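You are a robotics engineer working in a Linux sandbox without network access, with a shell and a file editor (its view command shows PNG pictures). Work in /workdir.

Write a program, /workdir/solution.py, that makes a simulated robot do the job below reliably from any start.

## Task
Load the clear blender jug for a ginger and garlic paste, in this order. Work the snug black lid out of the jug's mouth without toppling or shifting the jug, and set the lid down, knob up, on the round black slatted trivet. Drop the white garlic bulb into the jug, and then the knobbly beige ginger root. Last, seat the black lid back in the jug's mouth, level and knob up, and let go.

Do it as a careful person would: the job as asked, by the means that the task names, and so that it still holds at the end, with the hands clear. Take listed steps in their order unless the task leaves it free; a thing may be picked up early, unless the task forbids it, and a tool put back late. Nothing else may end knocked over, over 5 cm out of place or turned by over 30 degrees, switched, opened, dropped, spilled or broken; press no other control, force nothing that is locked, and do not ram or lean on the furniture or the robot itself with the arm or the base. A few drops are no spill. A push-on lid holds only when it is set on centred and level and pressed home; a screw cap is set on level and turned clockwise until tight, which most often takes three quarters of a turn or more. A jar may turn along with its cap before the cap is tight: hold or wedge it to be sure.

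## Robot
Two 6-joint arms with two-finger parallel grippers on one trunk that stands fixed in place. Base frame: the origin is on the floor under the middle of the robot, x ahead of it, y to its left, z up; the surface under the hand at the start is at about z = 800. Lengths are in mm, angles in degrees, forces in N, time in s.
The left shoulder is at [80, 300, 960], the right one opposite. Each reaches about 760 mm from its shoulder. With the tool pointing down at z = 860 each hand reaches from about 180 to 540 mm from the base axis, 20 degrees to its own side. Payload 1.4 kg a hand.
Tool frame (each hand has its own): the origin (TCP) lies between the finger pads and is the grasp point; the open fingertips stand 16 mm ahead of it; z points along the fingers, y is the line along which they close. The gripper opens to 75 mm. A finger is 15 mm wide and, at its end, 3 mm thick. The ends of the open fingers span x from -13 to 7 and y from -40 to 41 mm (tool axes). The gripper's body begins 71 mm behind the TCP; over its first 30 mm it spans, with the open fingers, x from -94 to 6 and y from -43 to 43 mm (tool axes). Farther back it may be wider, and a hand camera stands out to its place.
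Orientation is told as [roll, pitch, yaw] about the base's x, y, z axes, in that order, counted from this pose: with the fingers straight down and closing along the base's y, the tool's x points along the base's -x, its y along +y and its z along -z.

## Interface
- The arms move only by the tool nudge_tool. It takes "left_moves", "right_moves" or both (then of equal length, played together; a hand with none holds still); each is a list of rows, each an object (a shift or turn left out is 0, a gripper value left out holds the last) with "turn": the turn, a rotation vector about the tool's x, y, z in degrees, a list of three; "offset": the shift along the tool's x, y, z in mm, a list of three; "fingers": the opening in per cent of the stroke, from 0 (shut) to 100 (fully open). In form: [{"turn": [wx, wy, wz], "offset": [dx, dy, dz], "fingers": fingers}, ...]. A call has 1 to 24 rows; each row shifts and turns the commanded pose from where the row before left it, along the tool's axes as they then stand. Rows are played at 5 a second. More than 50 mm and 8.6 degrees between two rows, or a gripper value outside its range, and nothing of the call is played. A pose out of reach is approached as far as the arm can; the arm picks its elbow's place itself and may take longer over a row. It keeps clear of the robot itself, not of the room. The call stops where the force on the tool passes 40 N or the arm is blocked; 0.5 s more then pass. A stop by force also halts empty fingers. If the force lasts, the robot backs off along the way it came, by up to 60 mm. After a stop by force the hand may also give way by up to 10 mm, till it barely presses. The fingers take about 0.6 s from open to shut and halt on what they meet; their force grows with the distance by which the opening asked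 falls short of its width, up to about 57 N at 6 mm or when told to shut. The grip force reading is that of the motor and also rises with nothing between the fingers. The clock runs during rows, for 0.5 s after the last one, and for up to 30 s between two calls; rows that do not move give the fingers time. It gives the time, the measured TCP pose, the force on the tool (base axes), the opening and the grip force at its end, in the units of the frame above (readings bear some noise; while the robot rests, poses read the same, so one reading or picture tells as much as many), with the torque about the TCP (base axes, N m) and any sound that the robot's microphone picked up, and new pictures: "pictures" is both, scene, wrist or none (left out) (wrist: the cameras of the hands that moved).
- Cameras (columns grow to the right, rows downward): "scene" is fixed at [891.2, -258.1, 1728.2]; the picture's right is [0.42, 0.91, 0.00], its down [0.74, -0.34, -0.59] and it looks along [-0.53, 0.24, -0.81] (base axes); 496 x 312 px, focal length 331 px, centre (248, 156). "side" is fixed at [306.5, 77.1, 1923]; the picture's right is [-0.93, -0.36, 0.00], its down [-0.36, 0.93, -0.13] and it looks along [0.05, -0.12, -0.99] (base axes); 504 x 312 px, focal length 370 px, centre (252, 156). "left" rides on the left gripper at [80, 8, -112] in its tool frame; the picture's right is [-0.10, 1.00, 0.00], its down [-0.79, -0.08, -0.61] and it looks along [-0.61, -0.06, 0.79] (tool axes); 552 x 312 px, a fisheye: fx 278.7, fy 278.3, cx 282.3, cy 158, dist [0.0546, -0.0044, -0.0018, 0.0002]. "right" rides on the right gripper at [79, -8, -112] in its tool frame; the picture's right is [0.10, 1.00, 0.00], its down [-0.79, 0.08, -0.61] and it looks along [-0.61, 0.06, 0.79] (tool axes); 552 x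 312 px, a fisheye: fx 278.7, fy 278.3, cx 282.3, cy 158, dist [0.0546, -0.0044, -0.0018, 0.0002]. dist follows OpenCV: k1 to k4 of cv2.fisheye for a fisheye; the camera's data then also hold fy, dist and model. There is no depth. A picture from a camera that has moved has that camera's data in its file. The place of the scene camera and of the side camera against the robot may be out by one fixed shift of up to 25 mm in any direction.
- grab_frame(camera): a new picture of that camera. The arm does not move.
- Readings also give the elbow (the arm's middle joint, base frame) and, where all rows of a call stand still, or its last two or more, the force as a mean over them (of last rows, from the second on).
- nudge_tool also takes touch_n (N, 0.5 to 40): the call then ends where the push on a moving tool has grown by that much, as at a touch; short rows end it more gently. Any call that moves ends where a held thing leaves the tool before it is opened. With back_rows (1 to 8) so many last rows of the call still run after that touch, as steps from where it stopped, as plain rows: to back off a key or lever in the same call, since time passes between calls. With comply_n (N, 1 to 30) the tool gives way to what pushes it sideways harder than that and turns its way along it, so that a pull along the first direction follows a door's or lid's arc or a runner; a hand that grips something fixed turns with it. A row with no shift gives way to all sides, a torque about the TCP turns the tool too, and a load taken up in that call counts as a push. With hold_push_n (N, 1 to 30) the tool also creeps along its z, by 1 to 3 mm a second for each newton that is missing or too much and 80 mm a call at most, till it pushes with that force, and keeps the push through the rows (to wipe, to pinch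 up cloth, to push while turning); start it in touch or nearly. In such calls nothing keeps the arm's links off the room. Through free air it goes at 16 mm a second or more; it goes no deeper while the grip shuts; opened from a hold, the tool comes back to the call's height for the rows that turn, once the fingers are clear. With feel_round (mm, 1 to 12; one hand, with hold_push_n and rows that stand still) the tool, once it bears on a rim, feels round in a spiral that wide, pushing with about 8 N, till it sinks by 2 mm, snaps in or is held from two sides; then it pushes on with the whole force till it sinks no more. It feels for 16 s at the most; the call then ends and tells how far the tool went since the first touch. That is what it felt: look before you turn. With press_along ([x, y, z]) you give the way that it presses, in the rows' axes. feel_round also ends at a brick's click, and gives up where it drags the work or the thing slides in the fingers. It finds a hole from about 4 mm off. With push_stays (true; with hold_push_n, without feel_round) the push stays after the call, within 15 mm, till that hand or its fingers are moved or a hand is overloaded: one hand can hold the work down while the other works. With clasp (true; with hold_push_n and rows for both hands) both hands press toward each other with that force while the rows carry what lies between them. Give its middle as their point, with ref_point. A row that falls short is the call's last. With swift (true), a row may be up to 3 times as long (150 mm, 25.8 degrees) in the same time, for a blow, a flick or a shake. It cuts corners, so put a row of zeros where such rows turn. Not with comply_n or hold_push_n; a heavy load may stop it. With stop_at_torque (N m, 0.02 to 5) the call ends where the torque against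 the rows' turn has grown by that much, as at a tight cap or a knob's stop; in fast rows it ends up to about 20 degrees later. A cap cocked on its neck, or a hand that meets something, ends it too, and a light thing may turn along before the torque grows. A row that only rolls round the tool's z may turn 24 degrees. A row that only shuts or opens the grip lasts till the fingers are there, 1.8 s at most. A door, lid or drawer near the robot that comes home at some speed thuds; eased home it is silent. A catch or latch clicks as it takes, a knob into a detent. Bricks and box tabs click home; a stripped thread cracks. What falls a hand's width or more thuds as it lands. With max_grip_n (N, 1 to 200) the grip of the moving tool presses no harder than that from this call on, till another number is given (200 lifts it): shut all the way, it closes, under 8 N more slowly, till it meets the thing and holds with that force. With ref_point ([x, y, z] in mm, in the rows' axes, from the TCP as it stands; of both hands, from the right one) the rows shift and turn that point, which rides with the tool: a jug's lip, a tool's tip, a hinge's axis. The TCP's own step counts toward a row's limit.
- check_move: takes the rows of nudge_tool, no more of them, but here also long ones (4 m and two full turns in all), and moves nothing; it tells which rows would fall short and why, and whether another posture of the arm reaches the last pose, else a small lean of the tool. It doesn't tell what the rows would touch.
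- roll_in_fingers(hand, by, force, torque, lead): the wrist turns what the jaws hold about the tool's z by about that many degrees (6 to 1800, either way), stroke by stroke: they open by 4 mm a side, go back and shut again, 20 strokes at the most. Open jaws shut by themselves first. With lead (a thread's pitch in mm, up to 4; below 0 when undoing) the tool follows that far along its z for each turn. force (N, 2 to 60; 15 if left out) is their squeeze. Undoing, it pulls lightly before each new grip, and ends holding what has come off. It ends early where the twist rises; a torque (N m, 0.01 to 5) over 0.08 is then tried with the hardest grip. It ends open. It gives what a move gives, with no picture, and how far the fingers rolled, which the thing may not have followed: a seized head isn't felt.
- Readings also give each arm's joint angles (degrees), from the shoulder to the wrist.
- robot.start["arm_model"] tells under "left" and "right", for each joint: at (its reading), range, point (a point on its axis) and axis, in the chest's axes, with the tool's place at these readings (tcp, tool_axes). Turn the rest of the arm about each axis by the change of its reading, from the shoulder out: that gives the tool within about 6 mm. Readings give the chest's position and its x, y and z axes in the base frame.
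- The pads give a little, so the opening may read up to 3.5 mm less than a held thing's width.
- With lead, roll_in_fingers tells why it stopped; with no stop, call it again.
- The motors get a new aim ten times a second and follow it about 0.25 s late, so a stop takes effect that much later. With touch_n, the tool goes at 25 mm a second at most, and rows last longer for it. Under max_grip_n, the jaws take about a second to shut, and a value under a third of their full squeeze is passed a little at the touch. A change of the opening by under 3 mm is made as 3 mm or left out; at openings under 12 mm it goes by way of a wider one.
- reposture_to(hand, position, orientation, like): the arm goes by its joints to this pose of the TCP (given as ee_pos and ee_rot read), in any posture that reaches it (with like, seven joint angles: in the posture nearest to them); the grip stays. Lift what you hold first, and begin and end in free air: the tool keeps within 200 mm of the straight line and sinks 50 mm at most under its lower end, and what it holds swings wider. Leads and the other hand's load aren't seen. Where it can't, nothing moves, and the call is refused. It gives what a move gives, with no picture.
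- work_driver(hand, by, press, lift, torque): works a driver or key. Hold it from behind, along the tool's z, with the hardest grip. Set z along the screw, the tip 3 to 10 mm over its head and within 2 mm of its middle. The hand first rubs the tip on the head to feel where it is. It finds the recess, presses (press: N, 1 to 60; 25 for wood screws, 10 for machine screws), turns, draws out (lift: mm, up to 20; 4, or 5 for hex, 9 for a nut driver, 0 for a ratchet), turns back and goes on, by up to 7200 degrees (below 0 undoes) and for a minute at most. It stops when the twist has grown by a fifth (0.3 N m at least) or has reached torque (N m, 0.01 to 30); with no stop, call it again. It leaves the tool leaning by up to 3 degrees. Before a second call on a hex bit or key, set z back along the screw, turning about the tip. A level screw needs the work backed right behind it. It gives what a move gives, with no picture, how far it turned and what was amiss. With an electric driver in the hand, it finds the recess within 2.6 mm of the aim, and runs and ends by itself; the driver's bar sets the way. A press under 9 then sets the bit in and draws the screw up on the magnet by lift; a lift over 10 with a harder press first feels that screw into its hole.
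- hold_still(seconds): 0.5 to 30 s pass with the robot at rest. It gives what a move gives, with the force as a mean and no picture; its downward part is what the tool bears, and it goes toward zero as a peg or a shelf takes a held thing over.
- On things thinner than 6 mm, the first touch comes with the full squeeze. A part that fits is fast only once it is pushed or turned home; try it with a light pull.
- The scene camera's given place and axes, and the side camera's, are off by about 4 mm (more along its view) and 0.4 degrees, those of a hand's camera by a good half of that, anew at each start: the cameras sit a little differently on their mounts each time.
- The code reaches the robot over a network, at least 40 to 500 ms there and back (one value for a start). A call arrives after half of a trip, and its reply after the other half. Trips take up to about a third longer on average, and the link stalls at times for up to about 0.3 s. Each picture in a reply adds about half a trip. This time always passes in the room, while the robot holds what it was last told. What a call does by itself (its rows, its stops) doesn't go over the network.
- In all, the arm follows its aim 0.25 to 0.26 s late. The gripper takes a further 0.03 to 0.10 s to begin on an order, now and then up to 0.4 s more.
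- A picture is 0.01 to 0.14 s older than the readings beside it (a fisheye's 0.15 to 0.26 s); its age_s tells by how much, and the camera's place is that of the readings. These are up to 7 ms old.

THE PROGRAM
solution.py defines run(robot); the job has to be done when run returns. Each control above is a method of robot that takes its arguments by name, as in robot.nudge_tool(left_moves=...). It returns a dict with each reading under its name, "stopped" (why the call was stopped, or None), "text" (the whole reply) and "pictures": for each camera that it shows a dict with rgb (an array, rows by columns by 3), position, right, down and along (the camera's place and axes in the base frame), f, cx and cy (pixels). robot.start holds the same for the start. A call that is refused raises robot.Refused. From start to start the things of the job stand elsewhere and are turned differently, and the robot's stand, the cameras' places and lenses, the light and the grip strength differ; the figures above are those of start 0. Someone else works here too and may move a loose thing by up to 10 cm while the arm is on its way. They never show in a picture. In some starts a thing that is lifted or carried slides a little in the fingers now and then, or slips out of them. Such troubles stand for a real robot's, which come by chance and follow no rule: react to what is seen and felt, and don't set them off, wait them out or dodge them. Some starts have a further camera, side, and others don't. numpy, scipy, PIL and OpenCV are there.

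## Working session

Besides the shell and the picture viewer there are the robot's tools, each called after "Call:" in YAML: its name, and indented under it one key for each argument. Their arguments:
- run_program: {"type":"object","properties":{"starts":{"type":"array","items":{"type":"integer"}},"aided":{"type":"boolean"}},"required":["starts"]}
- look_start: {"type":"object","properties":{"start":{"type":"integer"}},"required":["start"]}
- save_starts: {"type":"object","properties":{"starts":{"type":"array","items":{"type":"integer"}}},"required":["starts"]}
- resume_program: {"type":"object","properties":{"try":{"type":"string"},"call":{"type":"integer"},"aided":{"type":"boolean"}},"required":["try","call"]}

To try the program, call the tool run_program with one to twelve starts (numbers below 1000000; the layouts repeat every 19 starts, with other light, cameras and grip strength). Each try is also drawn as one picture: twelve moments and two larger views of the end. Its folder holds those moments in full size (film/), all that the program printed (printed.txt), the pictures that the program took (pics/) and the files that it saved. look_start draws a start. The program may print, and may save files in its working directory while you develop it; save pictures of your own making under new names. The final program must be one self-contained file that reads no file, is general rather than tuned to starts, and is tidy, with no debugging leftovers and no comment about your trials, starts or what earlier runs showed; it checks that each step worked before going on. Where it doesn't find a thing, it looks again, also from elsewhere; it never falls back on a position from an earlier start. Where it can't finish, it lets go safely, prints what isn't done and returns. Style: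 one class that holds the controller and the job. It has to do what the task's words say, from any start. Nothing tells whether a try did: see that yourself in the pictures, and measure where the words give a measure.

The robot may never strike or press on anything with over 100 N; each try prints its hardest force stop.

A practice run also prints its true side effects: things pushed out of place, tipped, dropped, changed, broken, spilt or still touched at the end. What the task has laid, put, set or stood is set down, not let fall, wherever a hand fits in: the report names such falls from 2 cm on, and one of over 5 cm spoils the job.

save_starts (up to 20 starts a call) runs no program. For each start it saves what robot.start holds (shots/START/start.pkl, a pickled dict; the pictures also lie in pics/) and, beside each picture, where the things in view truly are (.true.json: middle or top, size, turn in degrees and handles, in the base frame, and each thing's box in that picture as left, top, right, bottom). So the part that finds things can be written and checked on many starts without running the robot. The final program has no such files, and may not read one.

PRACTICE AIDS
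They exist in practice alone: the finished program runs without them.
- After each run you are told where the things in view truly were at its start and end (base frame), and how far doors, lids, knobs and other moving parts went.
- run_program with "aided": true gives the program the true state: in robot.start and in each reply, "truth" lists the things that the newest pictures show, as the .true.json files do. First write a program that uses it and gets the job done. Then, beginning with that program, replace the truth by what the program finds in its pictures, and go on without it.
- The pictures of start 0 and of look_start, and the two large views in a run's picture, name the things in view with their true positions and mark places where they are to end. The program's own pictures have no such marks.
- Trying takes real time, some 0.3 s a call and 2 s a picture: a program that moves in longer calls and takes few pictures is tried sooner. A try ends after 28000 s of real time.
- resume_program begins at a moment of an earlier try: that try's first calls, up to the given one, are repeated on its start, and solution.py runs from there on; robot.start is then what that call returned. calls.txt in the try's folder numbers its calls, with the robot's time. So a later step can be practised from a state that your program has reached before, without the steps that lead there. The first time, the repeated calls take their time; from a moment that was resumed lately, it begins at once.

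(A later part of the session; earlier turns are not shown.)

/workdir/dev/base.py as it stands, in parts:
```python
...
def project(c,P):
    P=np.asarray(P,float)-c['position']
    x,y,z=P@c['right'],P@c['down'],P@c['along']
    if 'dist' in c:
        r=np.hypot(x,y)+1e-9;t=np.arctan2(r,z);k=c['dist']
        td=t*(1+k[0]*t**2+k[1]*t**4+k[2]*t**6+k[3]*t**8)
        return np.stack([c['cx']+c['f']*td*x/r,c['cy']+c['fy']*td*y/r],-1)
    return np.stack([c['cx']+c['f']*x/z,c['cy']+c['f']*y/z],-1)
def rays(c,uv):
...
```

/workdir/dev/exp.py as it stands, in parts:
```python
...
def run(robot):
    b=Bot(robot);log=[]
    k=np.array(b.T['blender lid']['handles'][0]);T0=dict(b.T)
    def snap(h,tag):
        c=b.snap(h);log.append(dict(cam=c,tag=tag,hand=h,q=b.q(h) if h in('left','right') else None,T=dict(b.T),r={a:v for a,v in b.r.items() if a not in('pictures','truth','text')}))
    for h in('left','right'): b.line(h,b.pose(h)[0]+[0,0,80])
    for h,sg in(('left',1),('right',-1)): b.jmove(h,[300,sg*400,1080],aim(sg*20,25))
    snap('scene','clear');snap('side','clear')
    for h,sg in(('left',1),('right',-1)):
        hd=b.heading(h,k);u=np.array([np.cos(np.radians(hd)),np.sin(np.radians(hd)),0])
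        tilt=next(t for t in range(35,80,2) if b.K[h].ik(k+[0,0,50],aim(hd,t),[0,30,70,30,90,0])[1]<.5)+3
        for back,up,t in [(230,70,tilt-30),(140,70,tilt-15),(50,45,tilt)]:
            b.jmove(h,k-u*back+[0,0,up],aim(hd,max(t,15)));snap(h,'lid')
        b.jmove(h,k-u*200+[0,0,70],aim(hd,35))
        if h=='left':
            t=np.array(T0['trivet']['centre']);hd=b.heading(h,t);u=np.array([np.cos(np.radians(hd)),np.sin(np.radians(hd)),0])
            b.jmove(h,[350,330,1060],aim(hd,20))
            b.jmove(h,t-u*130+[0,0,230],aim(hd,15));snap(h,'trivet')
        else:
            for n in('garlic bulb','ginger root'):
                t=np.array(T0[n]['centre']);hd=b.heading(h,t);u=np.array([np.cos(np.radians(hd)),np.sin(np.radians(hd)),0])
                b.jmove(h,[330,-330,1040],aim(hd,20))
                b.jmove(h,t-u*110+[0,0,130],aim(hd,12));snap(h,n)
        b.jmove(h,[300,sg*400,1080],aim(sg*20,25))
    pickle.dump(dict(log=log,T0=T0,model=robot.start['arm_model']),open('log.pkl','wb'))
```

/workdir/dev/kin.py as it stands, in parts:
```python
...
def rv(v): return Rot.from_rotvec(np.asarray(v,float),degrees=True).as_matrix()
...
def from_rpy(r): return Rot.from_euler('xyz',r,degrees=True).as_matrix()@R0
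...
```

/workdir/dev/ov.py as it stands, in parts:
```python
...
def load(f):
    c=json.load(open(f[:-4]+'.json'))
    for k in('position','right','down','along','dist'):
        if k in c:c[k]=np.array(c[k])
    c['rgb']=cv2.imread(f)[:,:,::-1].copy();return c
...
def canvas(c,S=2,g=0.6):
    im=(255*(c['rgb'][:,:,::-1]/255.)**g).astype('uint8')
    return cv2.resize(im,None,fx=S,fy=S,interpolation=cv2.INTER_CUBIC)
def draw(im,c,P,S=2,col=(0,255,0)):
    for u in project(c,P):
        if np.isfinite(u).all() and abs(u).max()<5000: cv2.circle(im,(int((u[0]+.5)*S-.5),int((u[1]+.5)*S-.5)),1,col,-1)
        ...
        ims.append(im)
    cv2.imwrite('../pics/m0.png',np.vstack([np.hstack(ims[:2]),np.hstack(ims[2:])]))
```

View /workdir/pics/m0.png

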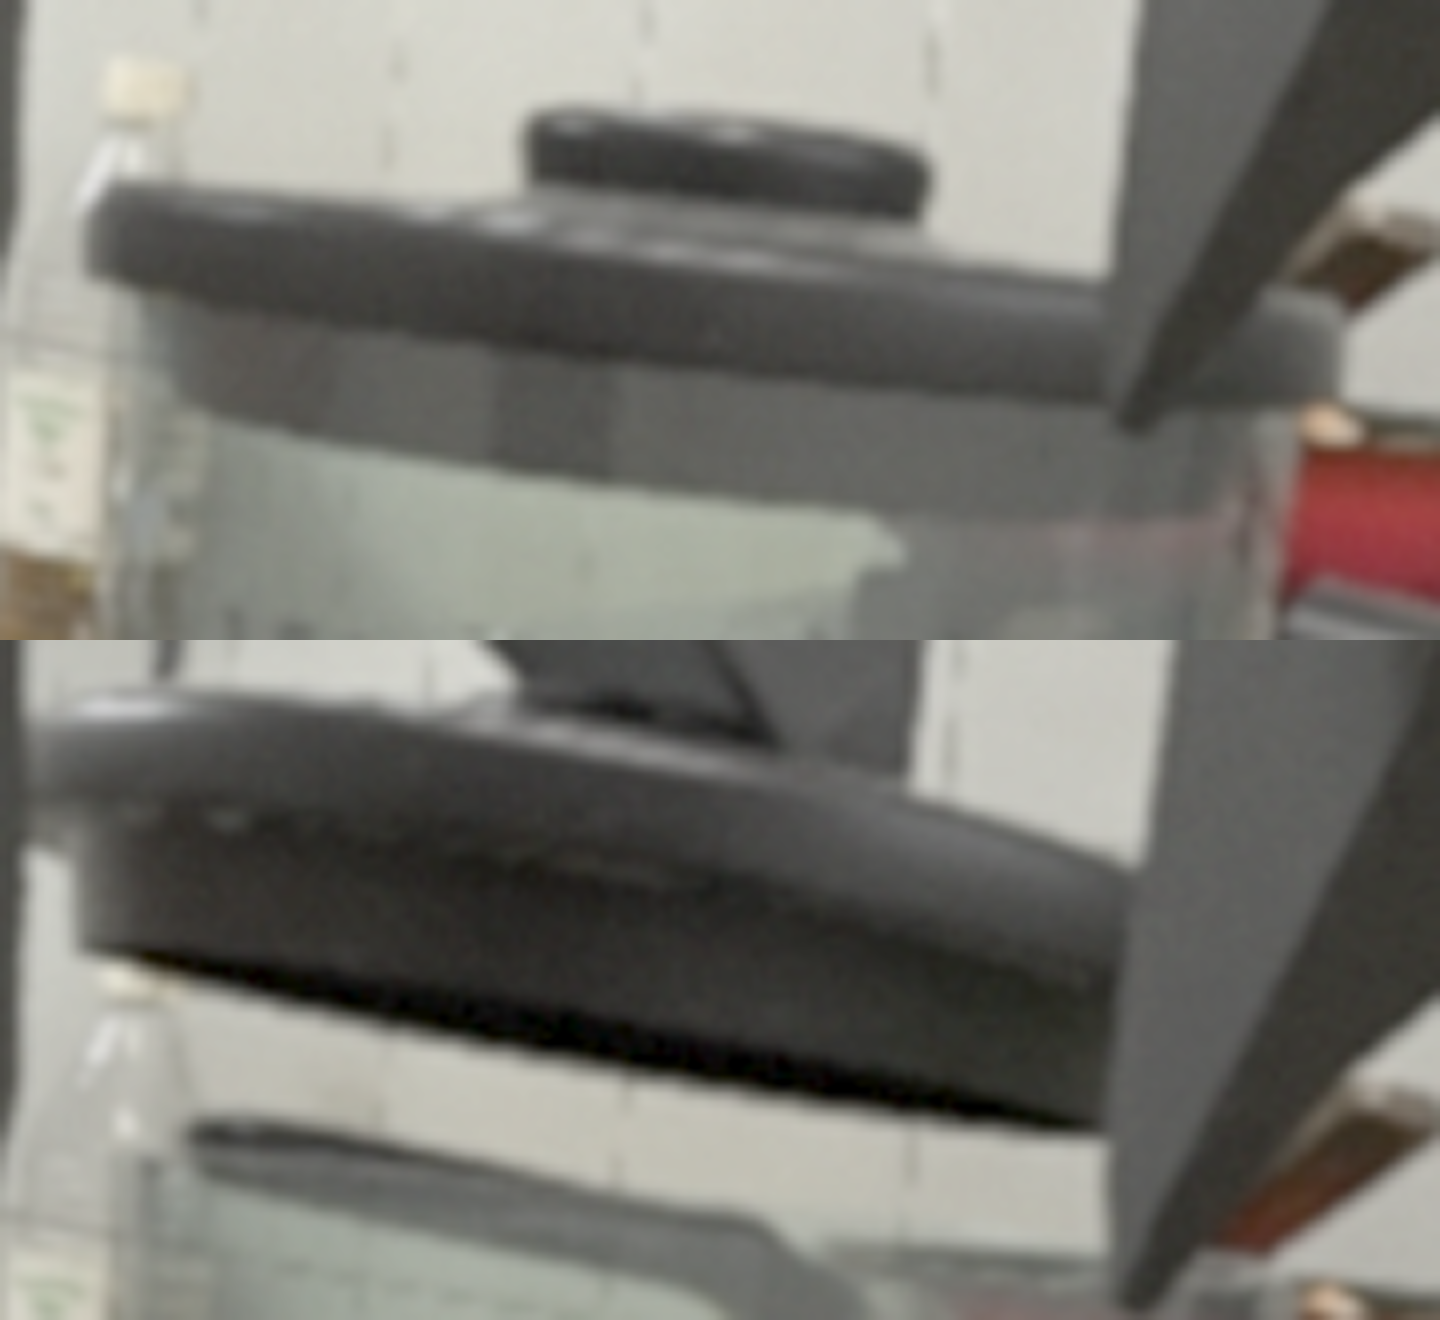

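```bash
cd /workdir/dev; cat > vis.py <<'E'
from base import *
UP=np.array([0,0,1.])
def unit(v): return v/np.linalg.norm(v,axis=-1,keepdims=True)
def across(a):
    u=unit(np.cross(a,[0,1,0.] if abs(a[1])<.9 else [1,0,0.]));return u,np.cross(a,u)
def sample(img,uv):
    uv=uv.astype(np.float32);sh=uv.shape[:-1];uv=uv.reshape(-1,sh[-1],2)
    return cv2.remap(img,uv[...,0],uv[...,1],cv2.INTER_LINEAR).reshape(sh+img.shape[2:])
def edges(c):
    img=cv2.GaussianBlur((c['rgb'].astype(np.float32)/255)**.6,(0,0),1.0 if 'dist' in c else .6)
    gx=cv2.Scharr(img,-1,1,0)/32;gy=cv2.Scharr(img,-1,0,1)/32
    J=np.dstack([(gx*gx-gy*gy).sum(2),(2*gx*gy).sum(2),(gx*gx+gy*gy).sum(2)])
    c['J']=J;c['floor']=max(2*np.percentile(J[...,2],30),2e-5)
    c['field']=J[...,:2]/(J[...,2:]+c['floor'])
    if 'free' not in c: c['free']=np.ones(J.shape[:2],np.float32)
    c['field']*=c['free'][...,None]
    return c
ANG=np.linspace(0,2*np.pi,96,endpoint=False)
def outline(c,centre,axis,profile,n):
    u,v=across(axis);ring=np.cos(ANG)[:,None]*u+np.sin(ANG)[:,None]*v
    P=np.concatenate([r*ring+z*axis for r,z in profile])
    d=centre+P-c['position'];w=unit(d.mean(0));a,b=across(w)
    g=np.c_[d@a,d@b]/np.maximum(d@w,1)[:,None]
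    k=cv2.convexHull((g*1000).astype(np.float32),returnPoints=False)[:,0];k=np.r_[k,k[0]]
    s=np.r_[0,np.cumsum(np.linalg.norm(np.diff(unit(d[k]),axis=0),axis=1))]
    t=np.arange(n)*s[-1]/n
    P=np.stack([np.interp(t,s,P[k,i]) for i in range(3)],1)
    uv=project(c,centre+P);T=unit(np.roll(uv,-1,0)-np.roll(uv,1,0));N=np.c_[T[:,1],-T[:,0]]
    N*=np.sign(((uv-uv.mean(0))*N).sum())
    return P,uv,N
def contour(c,centre,axis,shape):
    o=[outline(c,centre,axis,p,n) for p,n in shape]
    return [np.concatenate(x) for x in zip(*o)]
def dbl(N): return np.c_[N[:,0]**2-N[:,1]**2,2*N[:,0]*N[:,1]]
def seek(c,uv,N,span):
    t=np.arange(-span,span+.01,.5)
    pts=uv[:,None]+t[None,:,None]*N[:,None]
    J=sample(c['J'],pts);D=dbl(N)
    e=np.maximum((J[...,:2]*D[:,None]).sum(2),0)
    peak=(e[:,1:-1]>=e[:,:-2])&(e[:,1:-1]>e[:,2:])
    q=e/(J[...,2]+2*c['floor'])*(e/(e.max(1,keepdims=True)+1e-12))**.25*np.exp(-.5*(t/(.7*span))**2)
    q=q[:,1:-1]*peak;k=q.argmax(1)+1;i=np.arange(len(k))
    a,b,d=np.sqrt(e[i,k-1]),np.sqrt(e[i,k]),np.sqrt(e[i,k+1])
    off=t[k]+.25*(a-d)/np.minimum(a-2*b+d,-1e-9)
    w=q[i,k-1]*(sample(c['free'],pts[None,i,k])[0]>.99)
    return np.where(w>0,off,0),w
def support(c,centre,axis,shape):
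    P,uv,N=contour(c,centre,axis,shape)
    free=sample(c['free'],uv[None])[0]
    return (sample(c['field'],uv[None])[0]*dbl(N)).sum()/max(free.sum(),.6*len(uv))
def fit(c,centre,axis,shape,lean=4.,spans=(6,5,4,3,3,2,2),shift=(30,30,30)):
    c0,a0=np.array(centre,float),axis;centre=c0.copy();u,v=across(a0)
    prior=1/np.r_[shift,np.radians([lean,lean])]
    for span in spans:
        P,uv,N=contour(c,centre,axis,shape);off,w=seek(c,uv,N,span)
        X=centre+P
        moves=[np.eye(3)[i] for i in range(3)]+[np.cross(a,P) for a in(u,v)]
        A=np.stack([((project(c,X+.01*m)-uv)*N).sum(1)*100 for m in moves],1)
        tw=np.cross(a0,axis);x0=np.r_[centre-c0,tw@u,tw@v];x=np.zeros(5)
        for _ in range(4):
            W=.3*w/(1+((off-A@x)/(.25*span))**2)
            x=np.linalg.solve(A.T@(A*W[:,None])+np.diag(prior**2),A.T@(W*off)-prior**2*x0)
        centre=centre+x[:3];axis=unit(axis+np.cross(x[3]*u+x[4]*v,axis))
    return centre,axis,support(c,centre,axis,shape)
def scan(c,centre,axis,shape,reach,depths=(0,),leans=((0,0),),keep=5):
    """candidates for the centre from a shift search"""
    F=cv2.GaussianBlur(c['field'],(0,0),1.5);m=reach+2;H,W=F.shape[:2]
    F=cv2.copyMakeBorder(F,2*m,2*m,2*m,2*m,0);w=unit(centre-c['position']);side=unit(np.cross(w,axis));fw=np.cross(axis,side)
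    out=[]
    for d in depths:
        for a,b in leans:
            ax=rv(a*side+b*fw)@axis;ce=centre+d*w
            P,uv,N=contour(c,ce,ax,shape);S=np.zeros((2*reach+1,)*2,np.float32)
            for (x,y),D in zip(np.rint(uv).astype(int),dbl(N).astype(np.float32)):
                if -reach<x<W+reach and -reach<y<H+reach:
                    x+=2*m-reach;y+=2*m-reach;S+=F[y:y+2*reach+1,x:x+2*reach+1]@D
            y,x=np.unravel_index(S.argmax(),S.shape)
            w1=rays(c,project(c,ce)+[x-reach,y-reach]);turn=rv(np.degrees(np.cross(w,w1)))
            out.append((S.max()/len(uv),c['position']+w1*np.linalg.norm(ce-c['position']),turn@ax))
    return sorted(out,key=lambda o:-o[0])[:keep]
def toolframe(c,hand):
    sg=1 if hand=='left' else -1
    A=np.array([c['right'],c['down'],c['along']]).T
    return A
def gripmask(c,p,R,width,pad=7):
    m=np.ones(c['rgb'].shape[:2],np.uint8);h=width/2
    for s in(1,-1):
        pts=[(x,s*(h+y),z) for x,y,z in[(-12,0,17),(6,0,17),(6,4,17),(8,0,-66),(8,20,-60),(8,15,-35),(-90,0,-66),(-90,20,-66)]]
        uv=project(c,p+np.array(pts)@R.T);cv2.fillConvexPoly(m,cv2.convexHull(np.rint(uv).astype(np.int32)),0)
    uv=project(c,p+np.array([(x,y,z) for x in(-90,8) for y in(-50,0,50) for z in(-60,-100)])@R.T);cv2.fillConvexPoly(m,cv2.convexHull(np.rint(uv).astype(np.int32)),0)
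    return cv2.erode(m,np.ones((2*pad+1,)*2,np.uint8)).astype(np.float32)
# lid origin: centre of the underside of the disc (z=1005 on the jug)
def lidshape(R=73,t=11,f=3,kr=24.5,k0=16,k1=27,kf=3):
    return [([(R-1,0),(R,1),(R,t-f),(R-.3*f,t-.3*f),(R-f,t)],120),([(kr-1,k0),(kr,k0+1),(kr,k1-kf-1),(kr-.3*kf,k1-1-.3*kf),(kr-kf,k1-1),(10,k1)],40)]
LID=lidshape()
def show(c,items,S=1.5):
    from ov import canvas,draw
    im=canvas(c,S);fr=cv2.resize(c['free'],im.shape[1::-1])
    im[cv2.Canny((fr*255).astype('uint8'),50,100)>0]=(255,0,0)
    for ce,ax,sh in items: draw(im,c,ce+contour(c,ce,ax,sh)[0][::2],S)
    return im
E
cat > t2.py <<'E'
from vis import *
import time
ims=[];res=[]
for s in(0,1,6,14):
    D=pickle.load(open(f'../runs/006_start{s}/log.pkl','rb'))
    k=np.array(D['T0']['blender lid']['centre'])*[1,1,0]+[0,0,1005]
    for e in D['log']:
        if e['tag']!='lid': continue
        c=e['cam'];h=e['hand'];p=np.array(e['r'][h+'_ee_pos']);R=from_rpy(e['r'][h+'_ee_rot'])
        c['free']=gripmask(c,p,R,75);edges(c);t=time.time()
        cand=scan(c,k,UP,LID,45,(-20,-10,0,10,20),[(a,b) for a in(-3,0,3) for b in(-3,0,3)])
        F=sorted([fit(c,ce,ax,LID) for _,ce,ax in cand],key=lambda f:-f[2]);ce,ax,sc=F[0]
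        print(s,h,'scan %.2f sc %.2f'%(cand[0][0],sc),'err',ce-k,'tool',R.T@(ce-k),'lean',np.degrees(R.T@np.cross(UP,ax)),'%.1fs'%(time.time()-t),'spread',np.std([f[0] for f in F],0))
        im=show(c,[(ce,ax,LID)],1.5);ims.append(im[:330,200:620]);res.append((c,ce,ax))
cv2.imwrite('../pics/m0.png',np.vstack([np.hstack(ims[i:i+4]) for i in range(0,16,4)]))
pickle.dump(res,open('lidfits.pkl','wb'))
E
python3 t2.py
```

```text
0 left scan 0.54 sc 0.73 err [  6.7  11.9 -21.4] tool [ 9.1 13.6 19.4] lean [ 4.3  6.1 -1.5] 0.2s spread [4.  2.4 2. ]
0 left scan 0.58 sc 0.75 err [  3.1   8.5 -15.5] tool [10.8  8.6 11.5] lean [ 4.3  6.4 -2.7] 0.2s spread [3.5 1.6 0.2]
0 left scan 0.45 sc 0.73 err [ -0.2   4.6 -15.5] tool [13.7  3.4  7.9] lean [ 3.5  2.  -4. ] 0.2s spread [4.8 5.7 1.5]
0 right scan 0.48 sc 0.72 err [  7.4 -27.2 -24.6] tool [ 13.7 -27.6  21.3] lean [-0.8  2.6  0.3] 0.2s spread [1.5 0.9 1.2]
0 right scan 0.50 sc 0.67 err [  7.1 -23.9 -11.1] tool [  9.3 -24.3   8.1] lean [ 1.4  7.1 -0.6] 0.1s spread [1.4 1.5 3.1]
0 right scan 0.56 sc 0.64 err [  4.4 -14.8  -9.3] tool [  8.5 -15.    5.1] lean [-0.2  7.6  0.1] 0.2s spread [2.  1.1 1.1]
1 left scan 0.36 sc 0.64 err [  9.6 -23.1  11.1] tool [-21.8 -15.7  -5.1] lean [-2.1 -1.1  0.6] 0.2s spread [4.  1.5 4. ]
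1 left scan 0.50 sc 0.72 err [  5.5 -20.   19.6] tool [-20.8 -14.9 -12.7] lean [ 1.9 -1.3 -0.8] 0.2s spread [0.9 0.8 1.4]
1 left scan 0.53 sc 0.73 err [  3.2 -11.9  16. ] tool [-16.6  -8.9  -7.3] lean [ 1.2 -4.7 -1. ] 0.2s spread [2.1 1.  4.8]
1 right scan 0.66 sc 0.78 err [-0.   6.7 -5.4] tool [-2.   5.2  6.6] lean [ 1.5 -0.1 -0.6] 0.2s spread [0.5 2.2 2.2]
1 right scan 0.64 sc 0.78 err [ 2.6  0.5 -1.6] tool [-1.  -1.2  2.6] lean [ 2.1  0.3 -1.4] 0.3s spread [0.4 0.6 2. ]
1 right scan 0.63 sc 0.72 err [12.1  3.4 -0.6] tool [-6.8 -4.9  9.4] lean [ 0.4  5.  -0.5] 0.2s spread [1.8 3.1 4.5]
6 left scan 0.49 sc 0.68 err [ 3.6 -2.8 12.4] tool [ -8.1  -1.  -10.3] lean [ 1.5 -2.3 -0.5] 0.2s spread [4.8 6.  4.9]
6 left scan 0.54 sc 0.74 err [ 8.9 -3.3 14.6] tool [-14.3   1.2  -9.7] lean [ 0.1  0.4 -0. ] 0.2s spread [0.7 0.5 0.4]
6 left scan 0.58 sc 0.75 err [ 5.8 -6.4 13.7] tool [-14.9  -3.   -5.6] lean [ 2.6  1.1 -2. ] 0.2s spread [1.4 0.9 1.7]
6 right scan 0.50 sc 0.76 err [17.1 -8.4  8.6] tool [ -7.3 -18.5  -6.6] lean [ 0.9  3.  -0.3] 0.2s spread [1.7 1.1 1.6]
6 right scan 0.58 sc 0.77 err [13.7 -0.1  3.8] tool [ -9.7 -10.3   1.3] lean [ 0.2 -2.5 -0.1] 0.2s spread [0.4 2.  3.1]
6 right scan 0.67 sc 0.83 err [6.8 4.7 6.4] tool [-10.2  -1.9   1.4] lean [-0.2 -2.2  0.2] 0.2s spread [2.9 2.4 0.2]
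14 left scan 0.61 sc 0.79 err [  4.2   6.7 -10.5] tool [5.3 8.  9. ] lean [ 2.7  0.5 -1.8] 0.2s spread [4.6 2.3 0.4]
14 left scan 0.67 sc 0.76 err [-3.2  4.6 -6.4] tool [8.  2.6 0.4] lean [ 2.1  1.1 -2.5] 0.2s spread [5.9 3.  4.1]
14 left scan 0.44 sc 0.74 err [-0.8  1.3 -7.7] tool [7.5 0.8 2.1] lean [ 0.4  4.3 -0.9] 0.2s spread [6.8 2.4 2.3]
14 right scan 0.67 sc 0.81 err [ 0.8 -0.7  8.3] tool [-5.  -1.  -6.7] lean [-0.4 -1.6  0.3] 0.2s spread [3.6 1.6 0.5]
14 right scan 0.72 sc 0.83 err [-1.5 -0.7  8.7] tool [-5.5  0.1 -7. ] lean [-0.4 -1.4  0.5] 0.2s spread [1.2 1.4 1.4]
14 right scan 0.61 sc 0.66 err [13.1  5.7  7.5] tool [-12.9  -1.    9.6] lean [-0.7  1.1  1.5] 0.2s spread [10.2  8.9  4.7]
```

View /workdir/pics/m0.png

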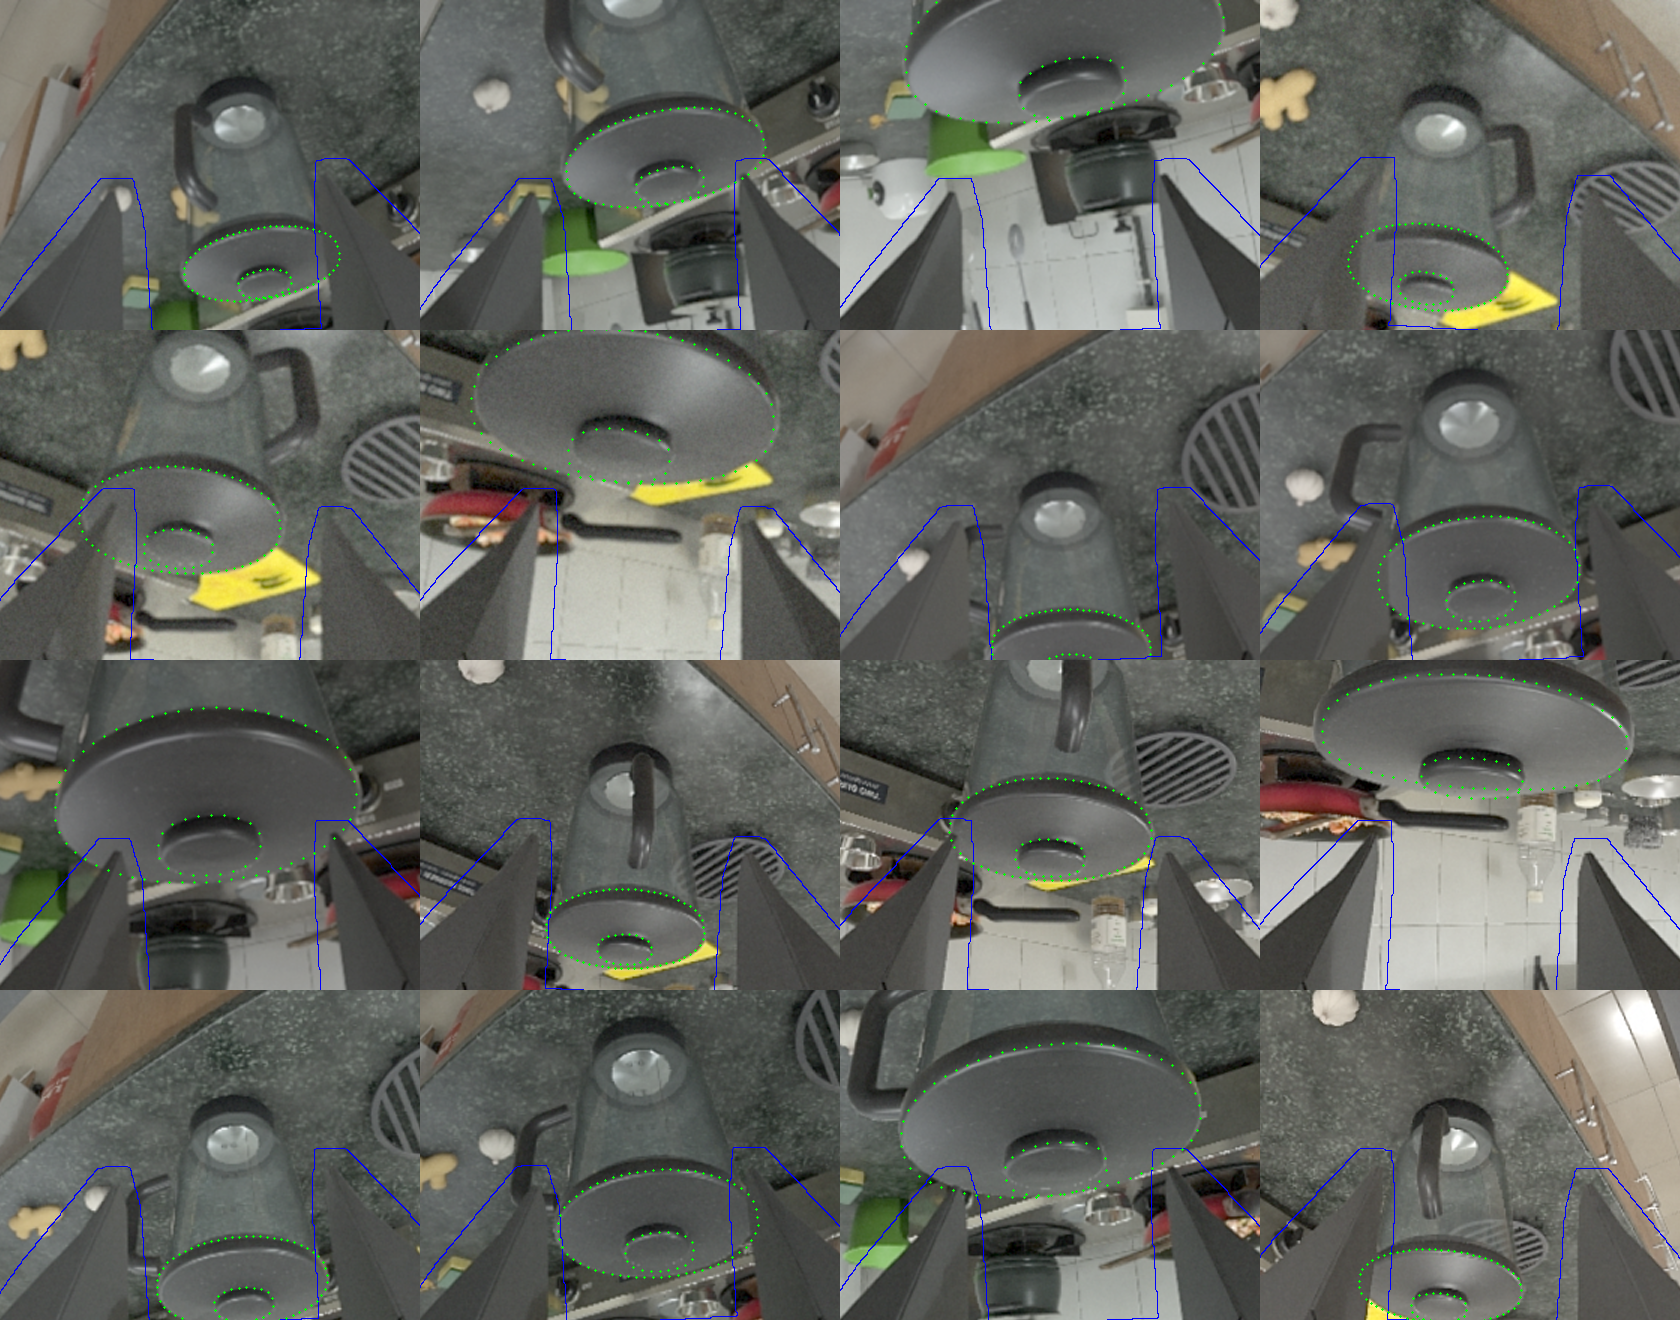

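```bash
cd /workdir/dev; python3 - <<'E'
s=open('vis.py').read()
a=s.index('def edges(c):');b=s.index('def toolframe')
new='''def edges(c):
    img=cv2.GaussianBlur((c['rgb'].astype(np.float32)/255)**.6,(0,0),1.0 if 'dist' in c else .6)
    gx=cv2.Scharr(img,-1,1,0)/32;gy=cv2.Scharr(img,-1,0,1)/32
    power=(gx*gx+gy*gy).sum(2);floor=max(2*np.percentile(power,30),2e-5)
    lx,ly=gx.sum(2)/3**.5,gy.sum(2)/3**.5;m=np.hypot(lx,ly)
    c['J']=np.dstack([(gx*gx-gy*gy).sum(2),(2*gx*gy).sum(2),lx*m,ly*m]).astype(np.float32)
    c['power']=(power+floor).astype(np.float32)
    if 'free' not in c: c['free']=np.ones(power.shape,np.float32)
    c['field']=c['J']*(c['free']/c['power'])[...,None]
    return c
ANG=np.linspace(0,2*np.pi,96,endpoint=False)
def outline(c,centre,axis,profile,n,shade,whole):
    u,v=across(axis);ring=np.cos(ANG)[:,None]*u+np.sin(ANG)[:,None]*v
    P=np.concatenate([r*ring+z*axis for r,z in profile])
    d=centre+P-c['position'];w=unit(d.mean(0));a,b=across(w)
    g=np.c_[d@a,d@b]/np.maximum(d@w,1)[:,None]
    k=cv2.convexHull((g*1000).astype(np.float32),returnPoints=False)[:,0];k=np.r_[k,k[0]]
    s=np.r_[0,np.cumsum(np.linalg.norm(np.diff(unit(d[k]),axis=0),axis=1))]
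    t=np.arange(n)*s[-1]/n
    P=np.stack([np.interp(t,s,P[k,i]) for i in range(3)],1)
    uv=project(c,centre+P);T=unit(np.roll(uv,-1,0)-np.roll(uv,1,0));N=np.c_[T[:,1],-T[:,0]]
    N*=np.sign(((uv-uv.mean(0))*N).sum())
    near=((project(c,centre+P+axis)-uv)*N).sum(1)<-.15*c['f']/np.linalg.norm(d.mean(0))
    signed=near&(shade!=0)
    D=np.c_[N[:,0]**2-N[:,1]**2,2*N[:,0]*N[:,1],shade*N]*np.c_[~signed,~signed,signed,signed]
    keep=near|whole
    return P[keep],uv[keep],N[keep],D[keep].astype(np.float32)
def contour(c,centre,axis,shape):
    return [np.concatenate(x) for x in zip(*[outline(c,centre,axis,*part) for part in shape])]
def seek(c,uv,N,D,span):
    t=np.arange(-span,span+.01,.5)
    pts=uv[:,None]+t[None,:,None]*N[:,None]
    e=np.maximum((sample(c['J'],pts)*D[:,None]).sum(2),0)
    peak=(e[:,1:-1]>=e[:,:-2])&(e[:,1:-1]>e[:,2:])
    q=e/(sample(c['power'],pts)+1e-9)*(e/(e.max(1,keepdims=True)+1e-12))**.25*np.exp(-.5*(t/(.7*span))**2)
    q=q[:,1:-1]*peak;k=q.argmax(1)+1;i=np.arange(len(k))
    a,b,d=np.sqrt(e[i,k-1]),np.sqrt(e[i,k]),np.sqrt(e[i,k+1])
    off=t[k]+.25*(a-d)/np.minimum(a-2*b+d,-1e-9)
    w=q[i,k-1]*(sample(c['free'],pts[None,i,k])[0]>.99)
    return np.where(w>0,off,0),w
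def support(c,centre,axis,shape):
    P,uv,N,D=contour(c,centre,axis,shape);off,w=seek(c,uv,N,D,2.5)
    free=sample(c['free'],uv[None])[0]
    return (w*np.exp(-.5*(off/1.2)**2)).sum()/max(free.sum(),.6*len(uv))
def fit(c,centre,axis,shape,lean=4.,spans=(6,5,4,3,3,2,2),shift=(30,30,30)):
    c0,a0=np.array(centre,float),axis;centre=c0.copy();u,v=across(a0)
    prior=1/np.r_[shift,np.radians([lean,lean])]
    for span in spans:
        P,uv,N,D=contour(c,centre,axis,shape);off,w=seek(c,uv,N,D,span)
        X=centre+P
        moves=[np.eye(3)[i] for i in range(3)]+[np.cross(a,P) for a in(u,v)]
        A=np.stack([((project(c,X+.01*m)-uv)*N).sum(1)*100 for m in moves],1)
        tw=np.cross(a0,axis);x0=np.r_[centre-c0,tw@u,tw@v];x=np.zeros(5)
        for _ in range(4):
            W=.3*w/(1+((off-A@x)/(.25*span))**2)
            x=np.linalg.solve(A.T@(A*W[:,None])+np.diag(prior**2),A.T@(W*off)-prior**2*x0)
        centre=centre+x[:3];axis=unit(axis+np.cross(x[3]*u+x[4]*v,axis))
    return centre,axis,support(c,centre,axis,shape)
def scan(c,centre,axis,shape,reach,depths=(0,),leans=((0,0),),keep=5):
    """candidates for the centre from a shift search"""
    F=cv2.GaussianBlur(c['field'],(0,0),1.5);m=reach+2;H,W=F.shape[:2]
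    F=cv2.copyMakeBorder(F,2*m,2*m,2*m,2*m,0);w=unit(centre-c['position']);side=unit(np.cross(w,axis));fw=np.cross(axis,side)
    out=[]
    for d in depths:
        for a,b in leans:
            ax=rv(a*side+b*fw)@axis;ce=centre+d*w
            P,uv,N,Ds=contour(c,ce,ax,shape);S=np.zeros((2*reach+1,)*2,np.float32)
            for (x,y),D in zip(np.rint(uv).astype(int),Ds):
                if -reach<x<W+reach and -reach<y<H+reach:
                    x+=2*m-reach;y+=2*m-reach;S+=F[y:y+2*reach+1,x:x+2*reach+1]@D
            y,x=np.unravel_index(S.argmax(),S.shape)
            w1=rays(c,project(c,ce)+[x-reach,y-reach]);turn=rv(np.degrees(np.cross(w,w1)))
            out.append((S.max()/len(uv),c['position']+w1*np.linalg.norm(ce-c['position']),turn@ax))
    return sorted(out,key=lambda o:-o[0])[:keep]
'''
s=s[:a]+new+s[b:]
a=s.index('def lidshape');b=s.index('def show')
s=s[:a]+'''def lidshape(R=73,t=11,f=3,hr=72,hz=8,kr=24.5,k0=15,k1=26,kf=2,khr=23.5,khz=24):
    return [([(R-1,0),(R,1),(R,t-f),(R-.3*f,t-.3*f),(R-f,t)],120,1,True),([(hr,hz)],80,-1,False),
            ([(kr-1,k0),(kr,k0+1),(kr,k1-kf),(kr-.3*kf,k1-.3*kf),(kr-kf,k1),(10,27)],40,1,True),([(khr,khz)],30,-1,False)]
LID=lidshape()
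'''+s[b:]
open('vis.py','w').write(s)
E
python3 t2.py | cut -c1-130
cat > t3.py <<'E'
from vis import *
res=pickle.load(open('lidfits.pkl','rb'))
prm=dict(R=73,t=11,f=3,hr=72,hz=8,kr=24.5,k0=15,k1=26,kf=2,khr=23.5,khz=24)
def ev(p,upd=False):
    sh=lidshape(**p);sc=[]
    for i,(c,ce,ax) in enumerate(res):
        ce,ax,s=fit(c,ce,ax,sh,spans=(3,2,2));sc.append(s)
        if upd: res[i]=(c,ce,ax)
    return np.mean(sc)
best=ev(prm,True)
for st in(1,1,.5,.5):
    for k in prm:
        if k=='R':continue
        for d in(st,-st):
            while True:
                p=dict(prm);p[k]+=d;v=ev(p)
                if v>best+2e-4: prm=p;best=v
                else:break
    best=ev(prm,True);print(best,prm)
E
time python3 t3.py
```

```text
0 left scan 0.56 sc 0.60 err [  1.3  14.  -22. ] tool [14.5 11.8 18.2] lean [ 4.4  2.9 -1.5] 0.3s spread [2.6 1.9 1.4]
0 left scan 0.61 sc 0.61 err [  2.5   5.4 -20.3] tool [12.   5.8 16.4] lean [ 4.5  2.1 -2.8] 0.4s spread [2.2 2.7 2.2]
0 left scan 0.39 sc 0.59 err [  0.7   2.4 -15.8] tool [12.6  2.3  9.7] lean [ 3.3  2.2 -3.7] 0.4s spread [0.6 1.2 1.6]
0 right scan 0.50 sc 0.57 err [  6.9 -27.3 -22. ] tool [ 13.4 -27.3  18.7] lean [ 0.9  4.3 -0.2] 0.3s spread [1.  0.7 0.8]
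0 right scan 0.55 sc 0.57 err [  9.1 -19.9 -19. ] tool [  8.9 -21.9  16.8] lean [ 0.4  2.3 -0.2] 0.3s spread [2.7 2.1 2.9]
0 right scan 0.44 sc 0.50 err [  3.1 -14.5 -13. ] tool [ 11.5 -14.1   7.5] lean [ 0.1  3.5 -0.1] 0.3s spread [1.  0.7 1.1]
1 left scan 0.36 sc 0.49 err [ -1.6 -24.3  22.4] tool [-16.1 -22.2 -18.5] lean [ 4.  -4.4 -1.2] 0.3s spread [1.  2.2 0.4]
1 left scan 0.52 sc 0.59 err [  4.9 -21.8  15.2] tool [-19.4 -16.8  -8.6] lean [ 1.8 -5.6 -0.8] 0.4s spread [0.9 0.4 0.6]
1 left scan 0.59 sc 0.53 err [  3.  -11.7  16.5] tool [-16.7  -8.8  -7.9] lean [ 0.8 -5.  -0.7] 0.4s spread [1.  1.2 3.9]
1 right scan 0.65 sc 0.67 err [-1.2  5.9 -4.6] tool [-1.   5.3  5.3] lean [ 1.6  0.2 -0.6] 0.3s spread [0.4 0.4 0.3]
1 right scan 0.65 sc 0.60 err [ 0.7 -0.7 -0.3] tool [ 0.1 -1.   0.3] lean [ 1.9  0.7 -1.3] 0.3s spread [0.5 1.2 0.4]
1 right scan 0.61 sc 0.55 err [ 5.1 -3.7  1.8] tool [-2.5 -6.1  0.1] lean [ 1.7  0.3 -2.1] 0.3s spread [0.5 0.8 2.2]
6 left scan 0.53 sc 0.59 err [ 6.  -3.9 11.7] tool [-10.5  -0.9  -8.9] lean [ 1.7 -2.1 -0.5] 0.4s spread [2.3 2.5 2.2]
6 left scan 0.55 sc 0.61 err [ 7.3 -6.3  9.4] tool [-12.3  -2.2  -5.1] lean [ 1.5 -3.2 -0.6] 0.3s spread [1.1 0.7 0.8]
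6 left scan 0.58 sc 0.53 err [ 4.  -6.5  9.8] tool [-11.2  -4.   -3.6] lean [ 1.5 -3.  -1.3] 0.3s spread [1.2 0.8 3.2]
6 right scan 0.53 sc 0.63 err [ 13.  -10.8   6.9] tool [ -2.5 -16.9  -6.4] lean [ 1.4 -0.8 -0.4] 0.4s spread [1.5 2.4 1.8]
6 right scan 0.61 sc 0.66 err [12.6 -1.3  4.9] tool [ -8.8 -10.3  -0.4] lean [ 0.4 -2.  -0.2] 0.3s spread [0.4 0.4 0.3]
6 right scan 0.72 sc 0.64 err [4.6 2.4 8.1] tool [-9.2 -1.9 -2.1] lean [-0.4 -1.4  0.4] 0.3s spread [0.8 1.1 2.3]
14 left scan 0.63 sc 0.74 err [  4.1   7.  -10.2] tool [5.4 8.2 8.6] lean [ 2.9  0.6 -1.9] 0.4s spread [1.  0.6 0.4]
14 left scan 0.69 sc 0.64 err [-2.7  4.5 -6.4] tool [7.8 2.7 0.8] lean [ 2.1  1.  -2.4] 0.3s spread [0.2 0.1 0.1]
14 left scan 0.46 sc 0.50 err [-3.3  1.6 -4.1] tool [ 5.3 -0.1 -1.6] lean [ 1.6  2.3 -3.3] 0.4s spread [3.8 1.2 2.6]
14 right scan 0.69 sc 0.70 err [-2.  -2.6  9.5] tool [-2.9 -1.3 -9.6] lean [-0.6 -1.2  0.4] 0.3s spread [0.3 0.2 0.1]
14 right scan 0.75 sc 0.64 err [-2.6 -1.1  9.5] tool [-5.3  0.3 -8.4] lean [-0.7 -1.5  0.9] 0.3s spread [0.1 0.1 0. ]
14 right scan 0.62 sc 0.49 err [-3.7 -0.8  7.6] tool [-5.3  1.1 -6.6] lean [-0.5 -1.4  1. ] 0.4s spread [2.9 2.9 1.8]
0.6587914694954345 {'R': 73, 't': 12, 'f': 3, 'hr': 70, 'hz': 8, 'kr': 22.5, 'k0': 15, 'k1': 25, 'kf': 1, 'khr': 24.5, 'khz': 24}
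0.6642394413158893 {'R': 73, 't': 13, 'f': 4, 'hr': 70, 'hz': 8, 'kr': 22.5, 'k0': 15, 'k1': 25, 'kf': 1, 'khr': 24.5, 'khz': 24}
0.6731599152571736 {'R': 73, 't': 13.5, 'f': 4.5, 'hr': 70, 'hz': 8, 'kr': 23.0, 'k0': 15.5, 'k1': 24.5, 'kf': 1, 'khr': 24.0, 'khz': 23.5}
0.6803516543814038 {'R': 73, 't': 14.0, 'f': 5.5, 'hr': 70, 'hz': 8, 'kr': 23.5, 'k0': 15.5, 'k1': 24.5, 'kf': 1, 'khr': 23.5, 'khz': 23.5}
real	0m28.771s
user	0m28.008s
sys	0m0.114s
```

```bash
cd /workdir/dev; sed -i 's/def lidshape(.*):/def lidshape(R=73,t=13.5,f=5,hr=70,hz=8,kr=23.5,k0=15.5,k1=25,kf=1.5,khr=23.5,khz=23.5):/' vis.py; cat > t4.py <<'E'
from vis import *
import json
rat=[];ell=[];tr=[];sh=[]
TRIV=[([(90,-7),(90,-2),(88,0)],120,0,True),([(80,-1)],80,0,True)]
for s in range(19):
    d=pickle.load(open(f'../shots/{s}/start.pkl','rb'))
    for n in('scene','side'):
        c=edges(d['pictures'][n]);T={t['name']:t for t in json.load(open(f'../shots/{s}/pics/000_{n}.true.json'))['things']}
        if 'blender lid' not in T: continue
        k=np.array(T['blender lid']['centre'])*[1,1,0]+[0,0,1005]
        cand=scan(c,k,UP,LID,16,(-30,-15,0,15,30));ce,ax,sc=max([fit(c,ce,UP,LID,lean=.5,spans=(2,2,1.5,1.5),shift=(100,100,100)) for _,ce,ax in cand],key=lambda f:f[2])
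        r=np.linalg.norm(ce-c['position'])/np.linalg.norm(k-c['position']);rat.append(r);sh.append(ce-k)
        P,uv,N,D=contour(c,ce,ax,LID[:1]);off,w=seek(c,uv,N,D,2)
        a=np.arctan2(P[:,1],P[:,0])-np.radians(T['blender lid']['yaw'])
        ell+= [(x%(2*np.pi),o*np.linalg.norm(ce-c['position'])/c['f'],ww) for x,o,ww in zip(a,off,w)]
        if s<6: print(s,n,'%.2f %.3f'%(sc,r),ce-k)
print(np.mean(rat),np.median(rat),np.std(rat),np.std(sh,0))
ell=np.array(ell)
print([round(np.average(ell[m,1],weights=ell[m,2]),1) for m in[(ell[:,0]*24/2/np.pi).astype(int)==i for i in range(24)]])
E
python3 t4.py; python3 t2.py | cut -c1-100
```

```text
0 scene 0.80 0.993 [ -9.3 -11.6   9.2]
0 side 0.50 0.999 [-4.9 -6.9  0.9]
1 scene 0.74 0.996 [6.7 3.  2.9]
1 side 0.56 0.991 [ 4.4  5.7 11. ]
2 scene 0.76 1.006 [-13.3  10.8   8.4]
2 side 0.69 1.023 [ -6.1   8.9 -21.3]
3 scene 0.61 1.009 [-14.7 -10.1 -10. ]
3 side 0.54 1.002 [-2.9 -9.7 -0. ]
4 scene 0.78 1.004 [ 1.3 -6.4  0.4]
4 side 0.50 0.998 [-11.7  -7.1  -2.6]
5 scene 0.56 0.979 [-1.4 19.  14. ]
5 side 0.57 0.984 [19.5  4.3 16.6]
0.9997311129007712 0.99824965506916 0.011737833864836063 [11.2  8.5 11.8]
[np.float64(0.2), np.float64(0.1), np.float64(-0.1), np.float64(0.1), np.float64(0.3), np.float64(0.1), np.float64(0.0), np.float64(0.2), np.float64(0.2), np.float64(0.1), np.float64(0.0), np.float64(-0.0), np.float64(-0.3), np.float64(-0.0), np.float64(0.1), np.float64(-0.0), np.float64(-0.1), np.float64(-0.1), np.float64(0.1), np.float64(0.1), np.float64(0.0), np.float64(-0.2), np.float64(-0.0), np.float64(-0.1)]
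0 left scan 0.58 sc 0.69 err [ -0.2  14.8 -22.4] tool [16.2 11.5 18.1] lean [ 4.2  3.5 -1.5] 0.3s sp
0 left scan 0.63 sc 0.73 err [  0.5   7.  -20. ] tool [14.1  5.7 14.8] lean [ 4.4  3.  -2.8] 0.4s sp
0 left scan 0.39 sc 0.64 err [  0.9   2.5 -17.1] tool [13.4  2.5 10.6] lean [ 3.5  3.1 -3.9] 0.4s sp
0 right scan 0.51 sc 0.65 err [  4.  -29.3 -21.2] tool [ 16.6 -27.7  17. ] lean [ 1.   4.9 -0.2] 0.3
0 right scan 0.57 sc 0.66 err [  6.  -22.7 -16.5] tool [ 11.7 -22.8  13. ] lean [ 1.   3.7 -0.4] 0.3
0 right scan 0.49 sc 0.60 err [ -0.1 -15.7 -12.5] tool [ 13.9 -13.6   5. ] lean [-0.9  5.1  0.7] 0.3
1 left scan 0.37 sc 0.55 err [ -1.6 -24.1  21.2] tool [-15.7 -22.  -17.4] lean [ 3.5 -4.5 -1. ] 0.4s
1 left scan 0.53 sc 0.71 err [  3.7 -19.7  15.5] tool [-17.6 -15.5  -9.6] lean [ 1.7 -4.5 -0.7] 0.3s
1 left scan 0.59 sc 0.67 err [  2.9 -11.1  15.9] tool [-16.   -8.3  -7.6] lean [ 1.  -4.  -0.9] 0.4s
1 right scan 0.67 sc 0.73 err [-1.2  5.6 -5.5] tool [-0.5  5.1  6.1] lean [ 1.4  0.9 -0.5] 0.4s spre
1 right scan 0.67 sc 0.70 err [ 2.   0.2 -2.1] tool [-0.2 -1.1  2.7] lean [ 1.9  1.2 -1.3] 0.3s spre
1 right scan 0.60 sc 0.64 err [ 5.  -4.   0.7] tool [-1.5 -6.3  0.6] lean [ 1.6  1.5 -2. ] 0.3s spre
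6 left scan 0.53 sc 0.69 err [ 4.5 -3.3 11. ] tool [-8.7 -1.  -8.7] lean [ 1.5 -1.6 -0.5] 0.3s sprea
6 left scan 0.56 sc 0.75 err [ 6.4 -5.4  9.1] tool [-11.1  -1.8  -5.2] lean [ 1.5 -2.3 -0.7] 0.3s sp
6 left scan 0.60 sc 0.66 err [ 4.4 -6.4  8.7] tool [-10.8  -3.7  -2.5] lean [ 1.8 -2.3 -1.5] 0.3s sp
6 right scan 0.55 sc 0.74 err [ 10.4 -13.8   7.3] tool [  1.2 -16.9  -7.9] lean [ 0.8  0.5 -0.3] 0.3
6 right scan 0.63 sc 0.77 err [12.7 -2.2  4.2] tool [ -8.  -10.9  -0.2] lean [ 0.3 -1.1 -0.2] 0.3s s
6 right scan 0.72 sc 0.67 err [4.6 1.7 7.2] tool [-8.2 -2.4 -1.8] lean [-0.5 -0.5  0.5] 0.3s spread 
14 left scan 0.64 sc 0.76 err [  1.7   8.5 -10.2] tool [7.7 8.3 7.1] lean [ 2.7  1.6 -1.8] 0.4s spre
14 left scan 0.71 sc 0.72 err [-1.6  3.4 -8.2] tool [8.1 2.3 3.1] lean [ 2.2  1.7 -2.6] 0.4s spread 
14 left scan 0.46 sc 0.61 err [-3.3  1.8 -6. ] tool [ 7.   0.1 -0.9] lean [ 1.6  2.9 -3.3] 0.3s spre
14 right scan 0.72 sc 0.74 err [-0.  -1.   7.7] tool [-3.9 -0.8 -6.6] lean [-0.5 -0.7  0.4] 0.4s spr
14 right scan 0.76 sc 0.69 err [-1.9 -0.6  8. ] tool [-4.8  0.3 -6.7] lean [-0.7 -0.7  0.8] 0.3s spr
14 right scan 0.63 sc 0.55 err [-3.5 -0.6  6.3] tool [-4.2  1.1 -5.8] lean [-0.4 -0.1  1. ] 0.4s spr
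```

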